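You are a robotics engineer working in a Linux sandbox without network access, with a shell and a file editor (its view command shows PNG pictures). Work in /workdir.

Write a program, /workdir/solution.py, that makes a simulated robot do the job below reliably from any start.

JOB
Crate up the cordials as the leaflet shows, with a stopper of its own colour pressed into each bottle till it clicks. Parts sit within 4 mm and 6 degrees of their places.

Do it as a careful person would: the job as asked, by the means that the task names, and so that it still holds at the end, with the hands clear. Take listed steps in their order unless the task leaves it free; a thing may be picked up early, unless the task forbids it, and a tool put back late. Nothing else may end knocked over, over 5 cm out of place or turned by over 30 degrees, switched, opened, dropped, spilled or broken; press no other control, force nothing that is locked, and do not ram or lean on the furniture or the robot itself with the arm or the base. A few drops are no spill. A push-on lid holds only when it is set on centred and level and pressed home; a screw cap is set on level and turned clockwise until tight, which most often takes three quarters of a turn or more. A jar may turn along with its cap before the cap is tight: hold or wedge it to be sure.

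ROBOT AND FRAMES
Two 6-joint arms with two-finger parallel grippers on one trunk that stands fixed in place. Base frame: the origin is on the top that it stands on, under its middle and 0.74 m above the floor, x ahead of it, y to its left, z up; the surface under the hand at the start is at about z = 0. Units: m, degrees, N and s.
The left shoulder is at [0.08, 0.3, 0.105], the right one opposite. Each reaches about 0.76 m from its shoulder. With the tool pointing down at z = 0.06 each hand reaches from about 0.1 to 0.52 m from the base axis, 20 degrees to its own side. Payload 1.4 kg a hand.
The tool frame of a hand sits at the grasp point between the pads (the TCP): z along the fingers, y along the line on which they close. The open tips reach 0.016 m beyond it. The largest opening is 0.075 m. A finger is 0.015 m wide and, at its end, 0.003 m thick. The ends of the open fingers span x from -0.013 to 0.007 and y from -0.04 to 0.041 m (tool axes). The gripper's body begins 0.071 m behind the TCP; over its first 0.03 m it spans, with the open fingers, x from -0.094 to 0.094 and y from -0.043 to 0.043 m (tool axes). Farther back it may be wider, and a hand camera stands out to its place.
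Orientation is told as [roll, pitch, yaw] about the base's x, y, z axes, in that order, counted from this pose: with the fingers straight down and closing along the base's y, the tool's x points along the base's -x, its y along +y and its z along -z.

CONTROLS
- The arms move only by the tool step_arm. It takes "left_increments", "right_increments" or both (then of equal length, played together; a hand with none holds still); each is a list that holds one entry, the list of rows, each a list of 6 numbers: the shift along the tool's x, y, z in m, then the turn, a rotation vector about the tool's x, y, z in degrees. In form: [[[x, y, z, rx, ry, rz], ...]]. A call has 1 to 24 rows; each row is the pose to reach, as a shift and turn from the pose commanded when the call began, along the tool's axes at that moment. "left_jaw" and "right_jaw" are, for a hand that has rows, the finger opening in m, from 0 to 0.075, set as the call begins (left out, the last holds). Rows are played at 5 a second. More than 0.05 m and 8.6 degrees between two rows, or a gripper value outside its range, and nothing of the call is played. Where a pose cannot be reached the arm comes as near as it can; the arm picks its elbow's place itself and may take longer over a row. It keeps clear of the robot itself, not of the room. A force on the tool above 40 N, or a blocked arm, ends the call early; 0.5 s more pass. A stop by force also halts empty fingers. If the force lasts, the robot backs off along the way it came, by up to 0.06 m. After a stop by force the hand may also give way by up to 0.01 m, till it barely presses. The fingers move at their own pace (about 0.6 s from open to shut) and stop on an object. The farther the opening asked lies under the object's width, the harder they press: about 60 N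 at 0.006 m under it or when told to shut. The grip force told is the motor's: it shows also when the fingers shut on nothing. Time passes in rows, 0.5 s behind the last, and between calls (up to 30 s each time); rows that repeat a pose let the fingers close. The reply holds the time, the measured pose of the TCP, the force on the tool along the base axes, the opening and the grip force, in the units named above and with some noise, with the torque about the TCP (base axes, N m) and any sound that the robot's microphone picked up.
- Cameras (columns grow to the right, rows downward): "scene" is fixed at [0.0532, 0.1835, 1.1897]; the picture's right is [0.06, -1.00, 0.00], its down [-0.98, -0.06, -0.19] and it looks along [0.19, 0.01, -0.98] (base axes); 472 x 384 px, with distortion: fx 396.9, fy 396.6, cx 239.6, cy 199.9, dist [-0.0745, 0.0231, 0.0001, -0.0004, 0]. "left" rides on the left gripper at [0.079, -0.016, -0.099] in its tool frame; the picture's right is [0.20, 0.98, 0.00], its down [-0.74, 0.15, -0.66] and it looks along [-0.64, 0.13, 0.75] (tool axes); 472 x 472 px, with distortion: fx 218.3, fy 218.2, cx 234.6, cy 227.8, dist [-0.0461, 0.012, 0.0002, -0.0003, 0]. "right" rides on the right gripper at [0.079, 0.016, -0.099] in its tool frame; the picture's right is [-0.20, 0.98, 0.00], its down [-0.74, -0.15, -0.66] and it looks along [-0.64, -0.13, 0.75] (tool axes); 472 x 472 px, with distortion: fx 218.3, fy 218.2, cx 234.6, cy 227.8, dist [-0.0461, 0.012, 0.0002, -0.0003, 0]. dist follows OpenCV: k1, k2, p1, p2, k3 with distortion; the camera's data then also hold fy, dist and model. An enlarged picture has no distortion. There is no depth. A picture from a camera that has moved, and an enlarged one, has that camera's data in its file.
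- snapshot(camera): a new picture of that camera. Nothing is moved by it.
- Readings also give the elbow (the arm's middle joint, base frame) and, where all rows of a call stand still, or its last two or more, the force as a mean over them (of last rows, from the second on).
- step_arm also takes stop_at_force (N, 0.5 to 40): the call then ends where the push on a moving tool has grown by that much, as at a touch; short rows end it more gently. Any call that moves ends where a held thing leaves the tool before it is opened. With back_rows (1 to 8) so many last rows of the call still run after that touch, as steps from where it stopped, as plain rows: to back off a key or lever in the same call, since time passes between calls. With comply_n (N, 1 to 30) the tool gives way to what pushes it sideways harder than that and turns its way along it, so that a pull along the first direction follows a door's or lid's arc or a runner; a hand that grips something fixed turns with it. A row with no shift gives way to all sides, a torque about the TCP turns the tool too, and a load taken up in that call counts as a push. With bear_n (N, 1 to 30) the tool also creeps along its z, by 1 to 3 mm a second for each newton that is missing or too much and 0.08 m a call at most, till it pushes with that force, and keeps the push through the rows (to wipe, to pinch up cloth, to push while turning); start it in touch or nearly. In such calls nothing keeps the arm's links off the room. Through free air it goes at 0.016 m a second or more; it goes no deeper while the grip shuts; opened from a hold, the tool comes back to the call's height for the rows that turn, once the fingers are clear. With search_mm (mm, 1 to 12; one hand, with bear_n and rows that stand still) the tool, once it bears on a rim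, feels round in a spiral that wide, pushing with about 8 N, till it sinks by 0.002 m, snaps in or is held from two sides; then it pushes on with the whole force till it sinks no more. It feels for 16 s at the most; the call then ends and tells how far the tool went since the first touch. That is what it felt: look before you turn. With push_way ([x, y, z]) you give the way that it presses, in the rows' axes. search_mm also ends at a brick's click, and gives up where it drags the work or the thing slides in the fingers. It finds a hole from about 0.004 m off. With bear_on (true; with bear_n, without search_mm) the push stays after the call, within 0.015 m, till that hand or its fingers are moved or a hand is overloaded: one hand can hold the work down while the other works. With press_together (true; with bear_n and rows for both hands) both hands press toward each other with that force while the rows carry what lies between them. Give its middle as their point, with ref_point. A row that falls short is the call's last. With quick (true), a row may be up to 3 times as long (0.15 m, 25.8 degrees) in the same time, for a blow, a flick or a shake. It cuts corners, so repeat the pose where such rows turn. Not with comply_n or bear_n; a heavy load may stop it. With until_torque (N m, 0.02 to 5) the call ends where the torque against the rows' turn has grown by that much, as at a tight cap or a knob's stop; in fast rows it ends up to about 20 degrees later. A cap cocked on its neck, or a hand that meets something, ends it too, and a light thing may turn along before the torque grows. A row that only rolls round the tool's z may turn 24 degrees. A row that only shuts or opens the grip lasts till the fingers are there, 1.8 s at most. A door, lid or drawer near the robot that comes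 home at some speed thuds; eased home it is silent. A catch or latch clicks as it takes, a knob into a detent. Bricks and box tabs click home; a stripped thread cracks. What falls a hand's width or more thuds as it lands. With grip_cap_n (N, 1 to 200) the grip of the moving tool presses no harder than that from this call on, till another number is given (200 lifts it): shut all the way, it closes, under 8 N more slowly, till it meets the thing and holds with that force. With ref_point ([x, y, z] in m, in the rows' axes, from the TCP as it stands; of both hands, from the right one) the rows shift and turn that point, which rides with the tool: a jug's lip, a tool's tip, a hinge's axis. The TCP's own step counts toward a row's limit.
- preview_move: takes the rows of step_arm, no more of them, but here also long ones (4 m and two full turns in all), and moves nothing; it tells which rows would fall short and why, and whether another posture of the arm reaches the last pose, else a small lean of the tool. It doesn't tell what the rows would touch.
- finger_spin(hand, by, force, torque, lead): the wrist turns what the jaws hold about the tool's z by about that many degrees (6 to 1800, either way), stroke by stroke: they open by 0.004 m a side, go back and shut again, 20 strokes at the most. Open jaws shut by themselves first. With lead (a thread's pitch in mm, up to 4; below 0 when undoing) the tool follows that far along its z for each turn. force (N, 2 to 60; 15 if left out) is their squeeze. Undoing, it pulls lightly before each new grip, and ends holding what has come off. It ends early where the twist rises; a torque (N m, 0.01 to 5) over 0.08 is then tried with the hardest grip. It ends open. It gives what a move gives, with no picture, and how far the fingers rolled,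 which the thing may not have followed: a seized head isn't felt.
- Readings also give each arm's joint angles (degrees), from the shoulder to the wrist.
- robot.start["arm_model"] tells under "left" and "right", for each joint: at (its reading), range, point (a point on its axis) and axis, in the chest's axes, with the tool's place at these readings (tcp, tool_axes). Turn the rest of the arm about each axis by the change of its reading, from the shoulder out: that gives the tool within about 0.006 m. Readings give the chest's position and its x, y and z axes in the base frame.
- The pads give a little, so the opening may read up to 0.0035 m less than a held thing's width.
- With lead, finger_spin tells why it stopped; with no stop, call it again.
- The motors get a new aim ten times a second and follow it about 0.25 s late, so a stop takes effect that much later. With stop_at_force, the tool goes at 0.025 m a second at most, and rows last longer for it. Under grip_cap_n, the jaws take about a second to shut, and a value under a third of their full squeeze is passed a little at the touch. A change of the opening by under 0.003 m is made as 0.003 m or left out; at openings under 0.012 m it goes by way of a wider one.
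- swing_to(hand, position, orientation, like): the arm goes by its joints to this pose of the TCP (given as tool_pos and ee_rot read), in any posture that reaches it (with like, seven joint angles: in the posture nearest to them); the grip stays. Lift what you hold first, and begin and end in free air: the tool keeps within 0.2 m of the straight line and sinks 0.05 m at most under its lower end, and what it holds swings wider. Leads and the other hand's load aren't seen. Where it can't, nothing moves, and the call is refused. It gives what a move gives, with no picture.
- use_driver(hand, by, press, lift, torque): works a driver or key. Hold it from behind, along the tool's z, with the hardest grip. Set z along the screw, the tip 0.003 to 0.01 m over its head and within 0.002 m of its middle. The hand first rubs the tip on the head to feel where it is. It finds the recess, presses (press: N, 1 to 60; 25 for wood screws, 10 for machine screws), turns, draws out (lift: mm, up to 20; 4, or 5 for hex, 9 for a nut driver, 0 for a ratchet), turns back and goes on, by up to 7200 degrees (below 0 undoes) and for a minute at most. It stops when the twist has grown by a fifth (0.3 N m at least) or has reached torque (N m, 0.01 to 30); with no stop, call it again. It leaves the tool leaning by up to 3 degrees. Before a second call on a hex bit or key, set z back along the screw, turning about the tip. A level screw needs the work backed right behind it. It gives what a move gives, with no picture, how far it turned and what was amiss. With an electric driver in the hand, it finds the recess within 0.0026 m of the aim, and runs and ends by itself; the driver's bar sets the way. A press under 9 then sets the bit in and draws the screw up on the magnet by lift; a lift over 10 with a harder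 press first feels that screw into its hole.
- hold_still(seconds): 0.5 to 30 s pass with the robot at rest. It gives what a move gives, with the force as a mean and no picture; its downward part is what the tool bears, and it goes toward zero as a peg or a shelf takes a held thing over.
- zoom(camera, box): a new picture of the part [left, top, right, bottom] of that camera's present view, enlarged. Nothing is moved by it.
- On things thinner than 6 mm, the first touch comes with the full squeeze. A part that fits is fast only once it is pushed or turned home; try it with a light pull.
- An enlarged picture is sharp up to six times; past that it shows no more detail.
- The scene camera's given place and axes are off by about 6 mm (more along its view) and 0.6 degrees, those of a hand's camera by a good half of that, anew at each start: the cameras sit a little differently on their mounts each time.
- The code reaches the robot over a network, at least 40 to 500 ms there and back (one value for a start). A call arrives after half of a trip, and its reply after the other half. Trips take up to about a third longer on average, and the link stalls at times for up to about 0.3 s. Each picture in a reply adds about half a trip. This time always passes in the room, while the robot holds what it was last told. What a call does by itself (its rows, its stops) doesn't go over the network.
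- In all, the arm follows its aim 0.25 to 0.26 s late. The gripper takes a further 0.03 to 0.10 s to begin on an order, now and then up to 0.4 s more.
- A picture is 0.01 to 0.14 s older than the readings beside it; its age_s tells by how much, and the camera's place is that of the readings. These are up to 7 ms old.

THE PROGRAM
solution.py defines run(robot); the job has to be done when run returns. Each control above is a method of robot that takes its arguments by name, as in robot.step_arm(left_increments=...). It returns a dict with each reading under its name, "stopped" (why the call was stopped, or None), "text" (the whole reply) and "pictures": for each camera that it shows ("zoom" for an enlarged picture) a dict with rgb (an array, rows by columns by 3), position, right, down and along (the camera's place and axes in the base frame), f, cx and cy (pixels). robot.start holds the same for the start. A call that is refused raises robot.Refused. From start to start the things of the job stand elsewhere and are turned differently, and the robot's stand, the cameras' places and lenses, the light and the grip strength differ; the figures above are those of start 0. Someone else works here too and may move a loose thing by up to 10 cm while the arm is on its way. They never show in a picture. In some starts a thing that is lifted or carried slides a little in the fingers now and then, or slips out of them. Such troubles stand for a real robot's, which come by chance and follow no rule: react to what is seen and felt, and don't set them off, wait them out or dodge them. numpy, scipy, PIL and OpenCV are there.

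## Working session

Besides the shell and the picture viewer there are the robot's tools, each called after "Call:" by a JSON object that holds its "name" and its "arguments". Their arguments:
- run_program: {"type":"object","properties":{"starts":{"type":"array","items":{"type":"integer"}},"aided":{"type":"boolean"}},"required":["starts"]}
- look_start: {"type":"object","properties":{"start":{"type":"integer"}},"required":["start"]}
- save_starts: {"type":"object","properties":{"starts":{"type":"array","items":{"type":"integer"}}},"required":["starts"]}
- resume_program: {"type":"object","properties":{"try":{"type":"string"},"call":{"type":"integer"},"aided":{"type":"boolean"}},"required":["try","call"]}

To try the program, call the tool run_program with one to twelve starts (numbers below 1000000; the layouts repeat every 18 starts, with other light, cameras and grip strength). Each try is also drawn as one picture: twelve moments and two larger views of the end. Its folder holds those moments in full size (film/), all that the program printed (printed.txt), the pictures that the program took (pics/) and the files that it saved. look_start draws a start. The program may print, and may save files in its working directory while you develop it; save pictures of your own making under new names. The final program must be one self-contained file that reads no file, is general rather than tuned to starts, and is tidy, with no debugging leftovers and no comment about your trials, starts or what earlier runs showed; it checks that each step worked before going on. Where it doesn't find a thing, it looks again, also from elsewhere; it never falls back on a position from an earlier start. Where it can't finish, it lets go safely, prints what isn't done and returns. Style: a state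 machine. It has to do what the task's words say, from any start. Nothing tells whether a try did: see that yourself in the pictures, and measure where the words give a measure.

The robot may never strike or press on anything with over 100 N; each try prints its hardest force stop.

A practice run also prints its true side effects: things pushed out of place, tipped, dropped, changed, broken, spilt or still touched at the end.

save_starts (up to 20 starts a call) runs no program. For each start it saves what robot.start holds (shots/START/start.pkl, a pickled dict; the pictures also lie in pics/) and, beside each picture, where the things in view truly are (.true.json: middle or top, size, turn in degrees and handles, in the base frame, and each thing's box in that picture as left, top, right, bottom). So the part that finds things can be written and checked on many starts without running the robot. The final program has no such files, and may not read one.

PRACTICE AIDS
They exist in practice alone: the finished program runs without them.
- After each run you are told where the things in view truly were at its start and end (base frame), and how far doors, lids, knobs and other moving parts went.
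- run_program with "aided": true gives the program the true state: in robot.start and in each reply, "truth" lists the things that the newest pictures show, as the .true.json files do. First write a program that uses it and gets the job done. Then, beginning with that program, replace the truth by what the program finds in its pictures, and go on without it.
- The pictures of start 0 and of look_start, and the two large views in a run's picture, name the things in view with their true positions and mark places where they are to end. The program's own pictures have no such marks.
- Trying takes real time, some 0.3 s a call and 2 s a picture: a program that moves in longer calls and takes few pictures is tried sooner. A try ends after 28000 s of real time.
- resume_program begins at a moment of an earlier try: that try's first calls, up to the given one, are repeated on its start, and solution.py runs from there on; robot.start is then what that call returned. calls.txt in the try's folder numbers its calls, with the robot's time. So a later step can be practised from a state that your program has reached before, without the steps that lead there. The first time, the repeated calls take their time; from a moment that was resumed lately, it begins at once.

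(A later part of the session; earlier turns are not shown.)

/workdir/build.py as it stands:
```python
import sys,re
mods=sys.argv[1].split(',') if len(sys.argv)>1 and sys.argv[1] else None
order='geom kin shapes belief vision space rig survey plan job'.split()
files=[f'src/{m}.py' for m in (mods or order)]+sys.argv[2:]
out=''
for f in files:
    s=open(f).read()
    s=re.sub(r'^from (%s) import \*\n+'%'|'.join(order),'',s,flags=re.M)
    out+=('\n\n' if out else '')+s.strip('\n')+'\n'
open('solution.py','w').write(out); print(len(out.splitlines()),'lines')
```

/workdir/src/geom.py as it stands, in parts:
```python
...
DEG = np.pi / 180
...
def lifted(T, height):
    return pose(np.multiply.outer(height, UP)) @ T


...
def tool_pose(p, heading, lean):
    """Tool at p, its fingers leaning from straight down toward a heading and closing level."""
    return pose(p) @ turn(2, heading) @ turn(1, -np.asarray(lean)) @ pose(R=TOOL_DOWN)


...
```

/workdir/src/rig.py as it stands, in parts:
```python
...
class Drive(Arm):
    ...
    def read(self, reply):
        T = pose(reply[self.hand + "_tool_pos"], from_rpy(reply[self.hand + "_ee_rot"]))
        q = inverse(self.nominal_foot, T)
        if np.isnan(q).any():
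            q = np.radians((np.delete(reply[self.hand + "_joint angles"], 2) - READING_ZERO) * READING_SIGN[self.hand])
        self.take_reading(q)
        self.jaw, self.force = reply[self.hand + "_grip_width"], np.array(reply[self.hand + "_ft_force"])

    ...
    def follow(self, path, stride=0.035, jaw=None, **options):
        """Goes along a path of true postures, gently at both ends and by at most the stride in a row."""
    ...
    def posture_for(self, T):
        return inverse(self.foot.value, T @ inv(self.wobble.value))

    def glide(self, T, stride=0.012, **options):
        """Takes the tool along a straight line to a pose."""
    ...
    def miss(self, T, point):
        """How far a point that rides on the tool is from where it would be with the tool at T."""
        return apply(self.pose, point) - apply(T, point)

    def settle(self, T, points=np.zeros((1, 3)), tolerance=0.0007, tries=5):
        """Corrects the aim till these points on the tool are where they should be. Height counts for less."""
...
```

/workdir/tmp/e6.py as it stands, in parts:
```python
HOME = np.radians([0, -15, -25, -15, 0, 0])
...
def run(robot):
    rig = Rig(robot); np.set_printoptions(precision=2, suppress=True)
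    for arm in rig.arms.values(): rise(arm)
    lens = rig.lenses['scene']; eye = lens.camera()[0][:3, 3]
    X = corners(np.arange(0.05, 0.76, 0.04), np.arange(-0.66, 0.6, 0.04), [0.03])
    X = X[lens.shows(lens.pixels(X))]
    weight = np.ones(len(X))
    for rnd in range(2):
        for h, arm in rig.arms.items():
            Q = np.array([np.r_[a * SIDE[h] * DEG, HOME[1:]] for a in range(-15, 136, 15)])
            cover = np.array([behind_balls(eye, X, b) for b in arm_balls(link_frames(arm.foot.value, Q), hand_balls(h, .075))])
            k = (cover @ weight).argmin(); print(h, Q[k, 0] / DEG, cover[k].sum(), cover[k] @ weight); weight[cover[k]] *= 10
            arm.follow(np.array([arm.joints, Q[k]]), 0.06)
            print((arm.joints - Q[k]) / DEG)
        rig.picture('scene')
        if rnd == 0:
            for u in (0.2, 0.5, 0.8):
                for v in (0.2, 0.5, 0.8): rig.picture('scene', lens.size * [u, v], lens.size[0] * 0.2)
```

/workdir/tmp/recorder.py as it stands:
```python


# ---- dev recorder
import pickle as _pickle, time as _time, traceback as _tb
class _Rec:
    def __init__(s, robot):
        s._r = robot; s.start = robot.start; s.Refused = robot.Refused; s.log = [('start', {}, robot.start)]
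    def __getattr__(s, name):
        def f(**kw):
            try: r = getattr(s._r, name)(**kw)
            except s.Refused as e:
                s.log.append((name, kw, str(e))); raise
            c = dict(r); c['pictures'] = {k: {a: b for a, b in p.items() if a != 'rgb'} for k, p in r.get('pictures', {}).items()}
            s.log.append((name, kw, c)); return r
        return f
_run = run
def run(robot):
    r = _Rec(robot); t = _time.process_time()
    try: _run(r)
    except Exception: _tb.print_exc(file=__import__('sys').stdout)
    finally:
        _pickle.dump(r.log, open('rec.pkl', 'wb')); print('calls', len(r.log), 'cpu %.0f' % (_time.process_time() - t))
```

Call:
{"name": "run_program", "arguments": {"starts": [0,1,2,3,4,5,6,7,8], "aided": true}}

```text
start 0: the program ran to its end; ended at 31 s after 22 calls; force stops 0; side effects: none; picture: runs/008_start0/film.png
truly, at the start (base frame, m): cordial crate middle [0.383, 0.271, 0.037], turned 179.0 degrees; long divider middle [0.428, 0.452, 0.055], turned -93.0 degrees; short divider middle [0.328, 0.458, 0.055], turned -93.0 degrees; short divider middle [0.378, 0.455, 0.055], turned -93.0 degrees; plum cordial bottle middle [0.214, -0.163, 0.083], turned -20.0 degrees; apple cordial bottle middle [0.1, 0.021, 0.083], turned -135.0 degrees; rhubarb cordial bottle middle [0.593, -0.038, 0.083], turned 143.0 degrees; rhubarb cordial bottle middle [0.47, 0.134, 0.083], turned 7.0 degrees; apple cordial bottle middle [0.272, -0.002, 0.083], turned -7.0 degrees; plum cordial bottle middle [0.392, -0.018, 0.083], turned -65.0 degrees; purple stopper middle [0.453, -0.163, 0.015], turned 54.0 degrees; yellow stopper middle [0.577, 0.251, 0.015], turned 136.0 degrees; pink stopper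 middle [0.201, -0.06, 0.015], turned 162.0 degrees; pink stopper middle [0.393, 0.102, 0.015], turned 147.0 degrees; yellow stopper middle [0.488, 0.398, 0.015], turned 92.0 degrees; purple stopper middle [0.163, 0.24, 0.015], turned -171.0 degrees
truly, at the end (base frame, m): cordial crate middle [0.383, 0.271, 0.037], turned 179.0 degrees; long divider middle [0.428, 0.452, 0.055], turned -93.0 degrees; short divider middle [0.328, 0.458, 0.055], turned -93.0 degrees; short divider middle [0.378, 0.455, 0.055], turned -93.0 degrees; plum cordial bottle middle [0.214, -0.163, 0.083], turned -20.0 degrees; apple cordial bottle middle [0.1, 0.021, 0.083], turned -135.0 degrees; rhubarb cordial bottle middle [0.593, -0.038, 0.083], turned 143.0 degrees; rhubarb cordial bottle middle [0.47, 0.134, 0.083], turned 7.0 degrees; apple cordial bottle middle [0.272, -0.002, 0.083], turned -7.0 degrees; plum cordial bottle middle [0.392, -0.018, 0.083], turned -65.0 degrees; purple stopper middle [0.453, -0.163, 0.015], turned 54.0 degrees; yellow stopper middle [0.577, 0.251, 0.015], turned 136.0 degrees; pink stopper middle [0.201, -0.06, 0.015], turned 162.0 degrees; pink stopper middle [0.393, 0.102, 0.015], turned 147.0 degrees; yellow stopper middle [0.488, 0.398, 0.015], turned 92.0 degrees; purple stopper middle [0.163, 0.24, 0.015], turned -171.0 degrees
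left 135.0 18 18.0
[ 0.05  0.55  0.38 -0.37  0.3  -0.43]
right -29.999999999999996 11 11.0
[-0.04  0.19 -0.03  0.05 -0.21  0.35]
left 45.0 35 134.0
[ 0.09 -0.64  0.08  0.48 -0.05  0.39]
right -29.999999999999996 11 110.0
[-0.05  0.06 -0.14  0.03  0.37  0.1 ]
calls 23 cpu 0

start 1: the program ran to its end; ended at 42 s after 21 calls; force stops 0; side effects: none; picture: runs/008_start1/film.png
truly, at the start (base frame, m): cordial crate middle [0.56, 0.034, 0.037], turned -166.0 degrees; long divider middle [0.406, 0.42, 0.055], turned -65.0 degrees; short divider middle [0.316, 0.378, 0.055], turned -65.0 degrees; short divider middle [0.361, 0.399, 0.055], turned -65.0 degrees; apple cordial bottle middle [0.568, -0.125, 0.083], turned 112.0 degrees; rhubarb cordial bottle middle [0.362, -0.265, 0.083], turned -24.0 degrees; rhubarb cordial bottle middle [0.373, 0.035, 0.083], turned -49.0 degrees; apple cordial bottle middle [0.131, -0.028, 0.083], turned -126.0 degrees; plum cordial bottle middle [0.481, -0.148, 0.083], turned 63.0 degrees; yellow stopper middle [0.346, 0.221, 0.015], turned -139.0 degrees; pink stopper middle [0.129, 0.055, 0.015], turned 87.0 degrees; pink stopper middle [0.346, -0.083, 0.015], turned -52.0 degrees; yellow stopper middle [0.343, 0.165, 0.015], turned -177.0 degrees; purple stopper middle [0.391, 0.157, 0.015], turned 84.0 degrees; divider rack middle [0.361, 0.399, 0.013], turned -65.0 degrees; leaflet middle [0.621, 0.455, 0.133], turned -82.0 degrees
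truly, at the end (base frame, m): cordial crate middle [0.56, 0.034, 0.037], turned -166.0 degrees; long divider middle [0.406, 0.42, 0.055], turned -65.0 degrees; short divider middle [0.316, 0.378, 0.055], turned -65.0 degrees; short divider middle [0.361, 0.399, 0.055], turned -65.0 degrees; plum cordial bottle middle [0.263, -0.191, 0.083], turned -106.0 degrees; apple cordial bottle middle [0.568, -0.125, 0.083], turned 112.0 degrees; rhubarb cordial bottle middle [0.362, -0.265, 0.083], turned -24.0 degrees; rhubarb cordial bottle middle [0.373, 0.035, 0.083], turned -49.0 degrees; apple cordial bottle middle [0.131, -0.028, 0.083], turned -126.0 degrees; plum cordial bottle middle [0.481, -0.148, 0.083], turned 63.0 degrees; purple stopper middle [0.16, -0.277, 0.015], turned 21.0 degrees; yellow stopper middle [0.346, 0.221, 0.015], turned -139.0 degrees; pink stopper middle [0.129, 0.055, 0.015], turned 87.0 degrees; pink stopper middle [0.346, -0.083, 0.015], turned -52.0 degrees; yellow stopper middle [0.343, 0.165, 0.015], turned -177.0 degrees; purple stopper middle [0.391, 0.157, 0.015], turned 84.0 degrees
left 75.0 24 24.0
[-0.03 -0.33 -0.18 -0.26  0.28 -0.68]
right -119.99999999999999 36 36.0
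[ 0.29  0.45  0.11 -0.84  0.28  0.27]
left 119.99999999999999 24 213.0
[-0.23  0.79  0.22  0.47  0.23  0.61]
right -135.0 38 308.0
[ 0.26 -0.53 -0.04 -0.   -0.63 -0.1 ]
calls 22 cpu 0

start 2: the program ran to its end; ended at 32 s after 21 calls; force stops 0; side effects: none; picture: runs/008_start2/film.png
truly, at the start (base frame, m): cordial crate middle [0.388, -0.073, 0.037], turned 99.0 degrees; long divider middle [0.439, 0.304, 0.055], turned -70.0 degrees; short divider middle [0.345, 0.269, 0.055], turned -70.0 degrees; short divider middle [0.392, 0.287, 0.055], turned -70.0 degrees; plum cordial bottle middle [0.346, -0.46, 0.083], turned 76.0 degrees; apple cordial bottle middle [0.576, -0.144, 0.083], turned -29.0 degrees; rhubarb cordial bottle middle [0.351, -0.255, 0.083], turned -6.0 degrees; rhubarb cordial bottle middle [0.25, -0.198, 0.026], turned 115.0 degrees; apple cordial bottle middle [0.448, -0.277, 0.083], turned -99.0 degrees; plum cordial bottle middle [0.141, -0.114, 0.083], turned 48.0 degrees; purple stopper middle [0.447, 0.088, 0.015], turned -89.0 degrees; yellow stopper middle [0.38, 0.087, 0.015], turned -172.0 degrees; pink stopper middle [0.57, 0.044, 0.015], turned 38.0 degrees; pink stopper middle [0.325, 0.082, 0.015], turned 136.0 degrees; yellow stopper middle [0.185, -0.017, 0.015], turned 134.0 degrees; purple stopper middle [0.13, 0.105, 0.015], turned 98.0 degrees
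truly, at the end (base frame, m): cordial crate middle [0.388, -0.073, 0.037], turned 99.0 degrees; long divider middle [0.439, 0.304, 0.055], turned -70.0 degrees; short divider middle [0.345, 0.269, 0.055], turned -70.0 degrees; short divider middle [0.392, 0.287, 0.055], turned -70.0 degrees; plum cordial bottle middle [0.346, -0.46, 0.083], turned 76.0 degrees; apple cordial bottle middle [0.576, -0.144, 0.083], turned -29.0 degrees; rhubarb cordial bottle middle [0.351, -0.255, 0.083], turned -6.0 degrees; rhubarb cordial bottle middle [0.25, -0.198, 0.026], turned 115.0 degrees; apple cordial bottle middle [0.448, -0.277, 0.083], turned -99.0 degrees; plum cordial bottle middle [0.141, -0.114, 0.083], turned 48.0 degrees; purple stopper middle [0.447, 0.088, 0.015], turned -89.0 degrees; yellow stopper middle [0.38, 0.087, 0.015], turned -172.0 degrees; pink stopper middle [0.57, 0.044, 0.015], turned 38.0 degrees; pink stopper middle [0.325, 0.082, 0.015], turned 136.0 degrees; yellow stopper middle [0.185, -0.017, 0.015], turned 134.0 degrees; purple stopper middle [0.13, 0.105, 0.015], turned 98.0 degrees
left 59.99999999999999 29 29.0
[ 0.22 -0.07  1.08 -0.6   0.33 -0.34]
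right -59.99999999999999 38 38.0
[ 0.12  0.46  0.63 -0.36 -0.8  -0.19]
left 135.0 37 208.0
[-0.32  0.47 -0.21  0.13 -0.24  0.2 ]
right 14.999999999999998 66 219.0
[-0.52 -0.39 -0.41  0.42  1.    0.68]
calls 22 cpu 0

start 3: the program ran to its end; ended at 34 s after 21 calls; force stops 0; side effects: none; picture: runs/008_start3/film.png
truly, at the start (base frame, m): cordial crate middle [0.401, 0.018, 0.037], turned -92.0 degrees; long divider middle [0.379, 0.263, 0.055], turned -99.0 degrees; short divider middle [0.28, 0.278, 0.055], turned -99.0 degrees; short divider middle [0.329, 0.271, 0.055], turned -99.0 degrees; plum cordial bottle middle [0.246, -0.396, 0.083], turned 153.0 degrees; apple cordial bottle middle [0.548, -0.347, 0.083], turned -73.0 degrees; rhubarb cordial bottle middle [0.334, -0.351, 0.083], turned -154.0 degrees; rhubarb cordial bottle middle [0.561, -0.081, 0.083], turned -121.0 degrees; apple cordial bottle middle [0.111, -0.151, 0.083], turned 9.0 degrees; plum cordial bottle middle [0.621, -0.218, 0.083], turned 95.0 degrees; purple stopper middle [0.186, 0.221, 0.015], turned -78.0 degrees; yellow stopper middle [0.203, 0.017, 0.015], turned 98.0 degrees; pink stopper middle [0.424, -0.195, 0.015], turned -91.0 degrees; pink stopper middle [0.331, -0.257, 0.015], turned 17.0 degrees; yellow stopper middle [0.151, 0.053, 0.015], turned -19.0 degrees; purple stopper middle [0.459, 0.205, 0.015], turned 99.0 degrees
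truly, at the end (base frame, m): cordial crate middle [0.401, 0.018, 0.037], turned -92.0 degrees; long divider middle [0.379, 0.263, 0.055], turned -99.0 degrees; short divider middle [0.28, 0.278, 0.055], turned -99.0 degrees; short divider middle [0.329, 0.271, 0.055], turned -99.0 degrees; plum cordial bottle middle [0.246, -0.396, 0.083], turned 153.0 degrees; apple cordial bottle middle [0.548, -0.347, 0.083], turned -73.0 degrees; rhubarb cordial bottle middle [0.334, -0.351, 0.083], turned -154.0 degrees; rhubarb cordial bottle middle [0.561, -0.081, 0.083], turned -121.0 degrees; apple cordial bottle middle [0.111, -0.151, 0.083], turned 9.0 degrees; plum cordial bottle middle [0.621, -0.218, 0.083], turned 95.0 degrees; purple stopper middle [0.186, 0.221, 0.015], turned -78.0 degrees; yellow stopper middle [0.203, 0.017, 0.015], turned 98.0 degrees; pink stopper middle [0.424, -0.195, 0.015], turned -91.0 degrees; pink stopper middle [0.331, -0.257, 0.015], turned 17.0 degrees; yellow stopper middle [0.151, 0.053, 0.015], turned -19.0 degrees; purple stopper middle [0.459, 0.205, 0.015], turned 99.0 degrees
left 105.0 14 14.0
[-0.41 -0.66  0.76 -0.55  0.73  0.07]
right -45.0 13 13.0
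[ 0.03  0.88  0.09 -0.15 -0.26  0.26]
left 59.99999999999999 26 116.0
[ 0.32  0.62 -0.57  0.44 -0.45 -0.53]
right -45.0 13 130.0
[-0.06  0.1  -0.23  0.25  0.21  0.19]
calls 22 cpu 0

start 4: the program ran to its end; ended at 36 s after 22 calls; force stops 0; side effects: none; picture: runs/008_start4/film.png
truly, at the start (base frame, m): cordial crate middle [0.396, -0.118, 0.037], turned -123.0 degrees; long divider middle [0.496, 0.119, 0.055], turned -89.0 degrees; short divider middle [0.396, 0.117, 0.055], turned -89.0 degrees; short divider middle [0.446, 0.118, 0.055], turned -89.0 degrees; plum cordial bottle middle [0.224, -0.504, 0.083], turned -7.0 degrees; apple cordial bottle middle [0.396, -0.408, 0.083], turned -171.0 degrees; rhubarb cordial bottle middle [0.538, -0.524, 0.083], turned -10.0 degrees; rhubarb cordial bottle middle [0.544, -0.403, 0.083], turned 116.0 degrees; apple cordial bottle middle [0.232, -0.422, 0.083], turned -37.0 degrees; plum cordial bottle middle [0.341, -0.327, 0.083], turned 18.0 degrees; purple stopper middle [0.285, 0.116, 0.015], turned -33.0 degrees; yellow stopper middle [0.196, 0.044, 0.015], turned 91.0 degrees; pink stopper middle [0.164, -0.007, 0.015], turned 46.0 degrees; pink stopper middle [0.517, -0.325, 0.015], turned -89.0 degrees; yellow stopper middle [0.146, -0.236, 0.015], turned -139.0 degrees; purple stopper middle [0.539, -0.175, 0.015], turned 21.0 degrees
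truly, at the end (base frame, m): cordial crate middle [0.396, -0.118, 0.037], turned -123.0 degrees; long divider middle [0.496, 0.119, 0.055], turned -89.0 degrees; short divider middle [0.396, 0.117, 0.055], turned -89.0 degrees; short divider middle [0.446, 0.118, 0.055], turned -89.0 degrees; plum cordial bottle middle [0.224, -0.504, 0.083], turned -7.0 degrees; apple cordial bottle middle [0.396, -0.408, 0.083], turned -171.0 degrees; rhubarb cordial bottle middle [0.538, -0.524, 0.083], turned -10.0 degrees; rhubarb cordial bottle middle [0.544, -0.403, 0.083], turned 116.0 degrees; apple cordial bottle middle [0.232, -0.422, 0.083], turned -37.0 degrees; plum cordial bottle middle [0.341, -0.327, 0.083], turned 18.0 degrees; purple stopper middle [0.285, 0.116, 0.015], turned -33.0 degrees; yellow stopper middle [0.196, 0.044, 0.015], turned 91.0 degrees; pink stopper middle [0.164, -0.007, 0.015], turned 46.0 degrees; pink stopper middle [0.517, -0.325, 0.015], turned -89.0 degrees; yellow stopper middle [0.146, -0.236, 0.015], turned -139.0 degrees; purple stopper middle [0.539, -0.175, 0.015], turned 21.0 degrees
left 45.0 14 14.0
[-0.14  0.79  0.1  -0.37 -0.51 -0.65]
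right -135.0 23 23.0
[ 0.08 -1.04  0.25 -0.44 -0.13  0.82]
left 45.0 14 140.0
[ 0.17 -0.25  0.09  0.36  0.13 -0.03]
right -29.999999999999996 54 162.0
[-0.46  1.09 -0.94  0.34  1.   -0.02]
calls 23 cpu 0

start 5: the program ran to its end; ended at 42 s after 22 calls; force stops 0; side effects: none; picture: runs/008_start5/film.png
truly, at the start (base frame, m): cordial crate middle [0.417, 0.127, 0.037], turned 164.0 degrees; long divider middle [0.47, 0.355, 0.055], turned -112.0 degrees; short divider middle [0.378, 0.393, 0.055], turned -112.0 degrees; short divider middle [0.424, 0.374, 0.055], turned -112.0 degrees; plum cordial bottle middle [0.473, -0.308, 0.083], turned -156.0 degrees; apple cordial bottle middle [0.388, -0.205, 0.083], turned -22.0 degrees; rhubarb cordial bottle middle [0.64, 0.094, 0.083], turned -67.0 degrees; rhubarb cordial bottle middle [0.146, -0.051, 0.083], turned -148.0 degrees; apple cordial bottle middle [0.433, -0.121, 0.083], turned 167.0 degrees; plum cordial bottle middle [0.281, -0.131, 0.083], turned -23.0 degrees; purple stopper middle [0.243, -0.294, 0.015], turned -167.0 degrees; yellow stopper middle [0.155, 0.341, 0.015], turned 54.0 degrees; pink stopper middle [0.192, 0.155, 0.013], turned -66.0 degrees; pink stopper middle [0.565, -0.132, 0.015], turned 78.0 degrees; yellow stopper middle [0.265, 0.385, 0.015], turned 14.0 degrees; purple stopper middle [0.341, -0.058, 0.015], turned -147.0 degrees
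truly, at the end (base frame, m): cordial crate middle [0.417, 0.127, 0.037], turned 164.0 degrees; long divider middle [0.47, 0.355, 0.055], turned -112.0 degrees; short divider middle [0.378, 0.393, 0.055], turned -112.0 degrees; short divider middle [0.424, 0.374, 0.055], turned -112.0 degrees; plum cordial bottle middle [0.473, -0.308, 0.083], turned -156.0 degrees; apple cordial bottle middle [0.388, -0.205, 0.083], turned -22.0 degrees; rhubarb cordial bottle middle [0.64, 0.094, 0.083], turned -67.0 degrees; rhubarb cordial bottle middle [0.146, -0.051, 0.083], turned -148.0 degrees; apple cordial bottle middle [0.433, -0.121, 0.083], turned 167.0 degrees; plum cordial bottle middle [0.281, -0.131, 0.083], turned -23.0 degrees; purple stopper middle [0.243, -0.294, 0.015], turned -167.0 degrees; yellow stopper middle [0.155, 0.341, 0.015], turned 54.0 degrees; pink stopper middle [0.565, -0.132, 0.015], turned 78.0 degrees; yellow stopper middle [0.265, 0.385, 0.015], turned 14.0 degrees
left 135.0 53 53.0
[ 0.23 -0.01  0.53 -0.72 -0.81 -0.58]
right 0.0 27 27.0
[ 0.06  0.    0.28  0.07 -0.01  0.02]
left 119.99999999999999 54 423.0
[ 0.42 -0.07  0.5  -0.39  0.14 -0.02]
right -119.99999999999999 30 201.0
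[ 0.01  0.85 -0.5  -1.31 -0.32 -0.29]
calls 23 cpu 0

start 6: the program ran to its end; ended at 41 s after 22 calls; force stops 0; side effects: none; picture: runs/008_start6/film.png
truly, at the start (base frame, m): cordial crate middle [0.403, 0.201, 0.037], turned -89.0 degrees; long divider middle [0.4, 0.508, 0.055], turned -91.0 degrees; short divider middle [0.3, 0.51, 0.055], turned -91.0 degrees; short divider middle [0.35, 0.509, 0.055], turned -91.0 degrees; plum cordial bottle middle [0.311, -0.142, 0.083], turned -58.0 degrees; apple cordial bottle middle [0.249, 0.0, 0.083], turned 150.0 degrees; rhubarb cordial bottle middle [0.336, 0.035, 0.083], turned -151.0 degrees; rhubarb cordial bottle middle [0.119, 0.121, 0.083], turned -158.0 degrees; apple cordial bottle middle [0.162, -0.056, 0.083], turned -118.0 degrees; plum cordial bottle middle [0.524, 0.151, 0.083], turned 148.0 degrees; purple stopper middle [0.166, 0.207, 0.015], turned 52.0 degrees; yellow stopper middle [0.609, 0.238, 0.015], turned 146.0 degrees; pink stopper middle [0.296, 0.109, 0.015], turned 154.0 degrees; pink stopper middle [0.471, 0.057, 0.015], turned 138.0 degrees; yellow stopper middle [0.192, 0.113, 0.015], turned -78.0 degrees; purple stopper middle [0.398, 0.375, 0.015], turned 164.0 degrees
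truly, at the end (base frame, m): cordial crate middle [0.403, 0.201, 0.037], turned -89.0 degrees; long divider middle [0.4, 0.508, 0.055], turned -91.0 degrees; short divider middle [0.3, 0.51, 0.055], turned -91.0 degrees; short divider middle [0.35, 0.509, 0.055], turned -91.0 degrees; plum cordial bottle middle [0.311, -0.142, 0.083], turned -58.0 degrees; apple cordial bottle middle [0.249, 0.0, 0.083], turned 150.0 degrees; rhubarb cordial bottle middle [0.336, 0.035, 0.083], turned -151.0 degrees; rhubarb cordial bottle middle [0.119, 0.121, 0.083], turned -158.0 degrees; apple cordial bottle middle [0.162, -0.056, 0.083], turned -118.0 degrees; plum cordial bottle middle [0.524, 0.151, 0.083], turned 148.0 degrees; purple stopper middle [0.166, 0.207, 0.015], turned 52.0 degrees; yellow stopper middle [0.609, 0.238, 0.015], turned 146.0 degrees; pink stopper middle [0.296, 0.109, 0.015], turned 154.0 degrees; pink stopper middle [0.471, 0.057, 0.015], turned 138.0 degrees; yellow stopper middle [0.192, 0.113, 0.015], turned -78.0 degrees; purple stopper middle [0.398, 0.375, 0.015], turned 164.0 degrees
left 135.0 24 24.0
[ 0.28 -0.77  0.49  0.07 -0.08 -0.59]
right -45.0 8 8.0
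[-0.27 -0.32  1.31 -0.52  0.26  0.2 ]
left 14.999999999999998 62 179.0
[ 0.38  0.63 -0.35 -0.55 -0.77  0.17]
right -45.0 8 80.0
[-0.22  0.29  0.2  -0.09 -0.07  0.13]
calls 23 cpu 0

start 7: the program ran to its end; ended at 35 s after 21 calls; force stops 0; side effects: none; picture: runs/008_start7/film.png
truly, at the start (base frame, m): cordial crate middle [0.404, 0.23, 0.037], turned -82.0 degrees; long divider middle [0.444, 0.498, 0.055], turned -72.0 degrees; short divider middle [0.349, 0.466, 0.055], turned -72.0 degrees; short divider middle [0.397, 0.482, 0.055], turned -72.0 degrees; plum cordial bottle middle [0.233, -0.008, 0.083], turned 68.0 degrees; apple cordial bottle middle [0.379, -0.222, 0.083], turned 143.0 degrees; rhubarb cordial bottle middle [0.238, -0.188, 0.083], turned 157.0 degrees; rhubarb cordial bottle middle [0.648, 0.084, 0.083], turned -101.0 degrees; apple cordial bottle middle [0.106, -0.063, 0.083], turned 142.0 degrees; plum cordial bottle middle [0.361, -0.024, 0.083], turned 83.0 degrees; purple stopper middle [0.179, 0.312, 0.015], turned -121.0 degrees; yellow stopper middle [0.345, 0.052, 0.015], turned -94.0 degrees; pink stopper middle [0.17, 0.077, 0.015], turned -168.0 degrees; pink stopper middle [0.294, 0.166, 0.013], turned -83.0 degrees; yellow stopper middle [0.556, 0.066, 0.015], turned 112.0 degrees; purple stopper middle [0.554, 0.136, 0.015], turned -116.0 degrees
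truly, at the end (base frame, m): cordial crate middle [0.404, 0.23, 0.037], turned -82.0 degrees; long divider middle [0.444, 0.498, 0.055], turned -72.0 degrees; short divider middle [0.349, 0.466, 0.055], turned -72.0 degrees; short divider middle [0.397, 0.482, 0.055], turned -72.0 degrees; plum cordial bottle middle [0.233, -0.008, 0.083], turned 68.0 degrees; apple cordial bottle middle [0.379, -0.222, 0.083], turned 143.0 degrees; rhubarb cordial bottle middle [0.238, -0.188, 0.083], turned 157.0 degrees; rhubarb cordial bottle middle [0.648, 0.084, 0.083], turned -101.0 degrees; apple cordial bottle middle [0.106, -0.063, 0.083], turned 142.0 degrees; plum cordial bottle middle [0.361, -0.024, 0.083], turned 83.0 degrees; yellow stopper middle [0.345, 0.052, 0.015], turned -94.0 degrees; pink stopper middle [0.17, 0.077, 0.015], turned -168.0 degrees; pink stopper middle [0.294, 0.166, 0.013], turned -83.0 degrees; yellow stopper middle [0.556, 0.066, 0.015], turned 112.0 degrees; purple stopper middle [0.554, 0.136, 0.015], turned -116.0 degrees
left 59.99999999999999 28 28.0
[-0.08 -0.61  0.62 -0.57  0.75 -0.11]
right -59.99999999999999 24 24.0
[ 0.03  0.49  0.43 -0.21 -0.14  0.54]
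left 135.0 32 194.0
[-0.18  0.29 -0.31  0.41 -0.44  0.06]
right -14.999999999999998 32 212.0
[-0.61 -0.43 -0.21  0.15  0.81 -0.2 ]
calls 22 cpu 0

start 8: the program ran to its end; ended at 30 s after 21 calls; force stops 0; side effects: none; picture: runs/008_start8/film.png
truly, at the start (base frame, m): cordial crate middle [0.417, -0.04, 0.037], turned -9.0 degrees; long divider middle [0.259, 0.196, 0.055], turned -29.0 degrees; short divider middle [0.211, 0.108, 0.055], turned -29.0 degrees; short divider middle [0.235, 0.152, 0.055], turned -29.0 degrees; plum cordial bottle middle [0.688, -0.363, 0.083], turned 151.0 degrees; apple cordial bottle middle [0.751, -0.147, 0.083], turned -147.0 degrees; rhubarb cordial bottle middle [0.329, -0.441, 0.083], turned 147.0 degrees; rhubarb cordial bottle middle [0.532, -0.182, 0.083], turned -38.0 degrees; apple cordial bottle middle [0.514, -0.324, 0.083], turned 99.0 degrees; plum cordial bottle middle [0.435, -0.473, 0.083], turned 157.0 degrees; purple stopper middle [0.461, -0.218, 0.015], turned 114.0 degrees; yellow stopper middle [0.202, -0.021, 0.015], turned -39.0 degrees; pink stopper middle [0.334, -0.304, 0.015], turned 130.0 degrees; pink stopper middle [0.586, 0.023, 0.015], turned 50.0 degrees; yellow stopper middle [0.114, -0.095, 0.015], turned -4.0 degrees; purple stopper middle [0.159, 0.025, 0.015], turned 16.0 degrees
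truly, at the end (base frame, m): cordial crate middle [0.417, -0.04, 0.037], turned -9.0 degrees; long divider middle [0.259, 0.196, 0.055], turned -29.0 degrees; short divider middle [0.211, 0.108, 0.055], turned -29.0 degrees; short divider middle [0.235, 0.152, 0.055], turned -29.0 degrees; plum cordial bottle middle [0.688, -0.363, 0.083], turned 151.0 degrees; apple cordial bottle middle [0.751, -0.147, 0.083], turned -147.0 degrees; rhubarb cordial bottle middle [0.329, -0.441, 0.083], turned 147.0 degrees; rhubarb cordial bottle middle [0.532, -0.182, 0.083], turned -38.0 degrees; apple cordial bottle middle [0.514, -0.324, 0.083], turned 99.0 degrees; plum cordial bottle middle [0.435, -0.473, 0.083], turned 157.0 degrees; purple stopper middle [0.461, -0.218, 0.015], turned 114.0 degrees; yellow stopper middle [0.202, -0.021, 0.015], turned -39.0 degrees; pink stopper middle [0.334, -0.304, 0.015], turned 130.0 degrees; pink stopper middle [0.586, 0.023, 0.015], turned 50.0 degrees; yellow stopper middle [0.114, -0.095, 0.015], turned -4.0 degrees; purple stopper middle [0.159, 0.025, 0.015], turned 16.0 degrees
left 29.999999999999996 16 16.0
[ 0.19  0.2  -0.84  0.16  0.5  -0.15]
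right -119.99999999999999 23 23.0
[ 0.01  0.14  0.85 -0.58 -0.17  0.38]
left 29.999999999999996 16 160.0
[ 0.   -0.34  0.03 -0.05  0.22  0.1 ]
right -59.99999999999999 61 205.0
[-0.26  0.02 -0.77  0.47  0.34 -0.12]
calls 22 cpu 0
```

```bash
cd /workdir && ./py - <<'EOF'
s=open('tmp/e6.py').read()
s=s.replace("; print(h, Q[k, 0] / DEG, cover[k].sum(), cover[k] @ weight)","").replace("            print((arm.joints - Q[k]) / DEG)\n","")
s+='''    import pickle
    out = []
    arm = rig.arms['left']; rng = np.random.default_rng(int(eye[0] * 1e4) % 1000)
    arm.follow(np.array([arm.joints, HOME]), 0.06)
    for k in range(5):
        T = tool_pose(np.array([0.33, 0.2, 0.30]) + rng.uniform(-0.04, 0.04, 3) * [1, 1, .3], rng.uniform(-0.7, 0), 55 * DEG)
        arm.follow(np.array([arm.joints, arm.posture_for(lifted(T, 0.02))]))
        def note(tag, T): out.append((k, tag, (arm.joints - arm.posture_for(T)) / DEG, arm.miss(T, np.zeros(3)) * 1e3, arm.lag / DEG, arm.way.copy()))
        arm.glide(T); note('glide', T)
        for i in range(4):
            arm.settle(T, tolerance=0.0001, tries=1); note('settle', T)
        for i in range(3):
            T = lifted(T, -0.008); arm.bias = arm.lag; arm.glide(T, 0.004); note('down', T)
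    pickle.dump(out, open('out.pkl', 'wb'))
'''
open('tmp/e7.py','w').write(s)
EOF
./py build.py geom,kin,shapes,belief,vision,space,rig tmp/e7.py tmp/recorder.py
```

```text
1200 lines
```

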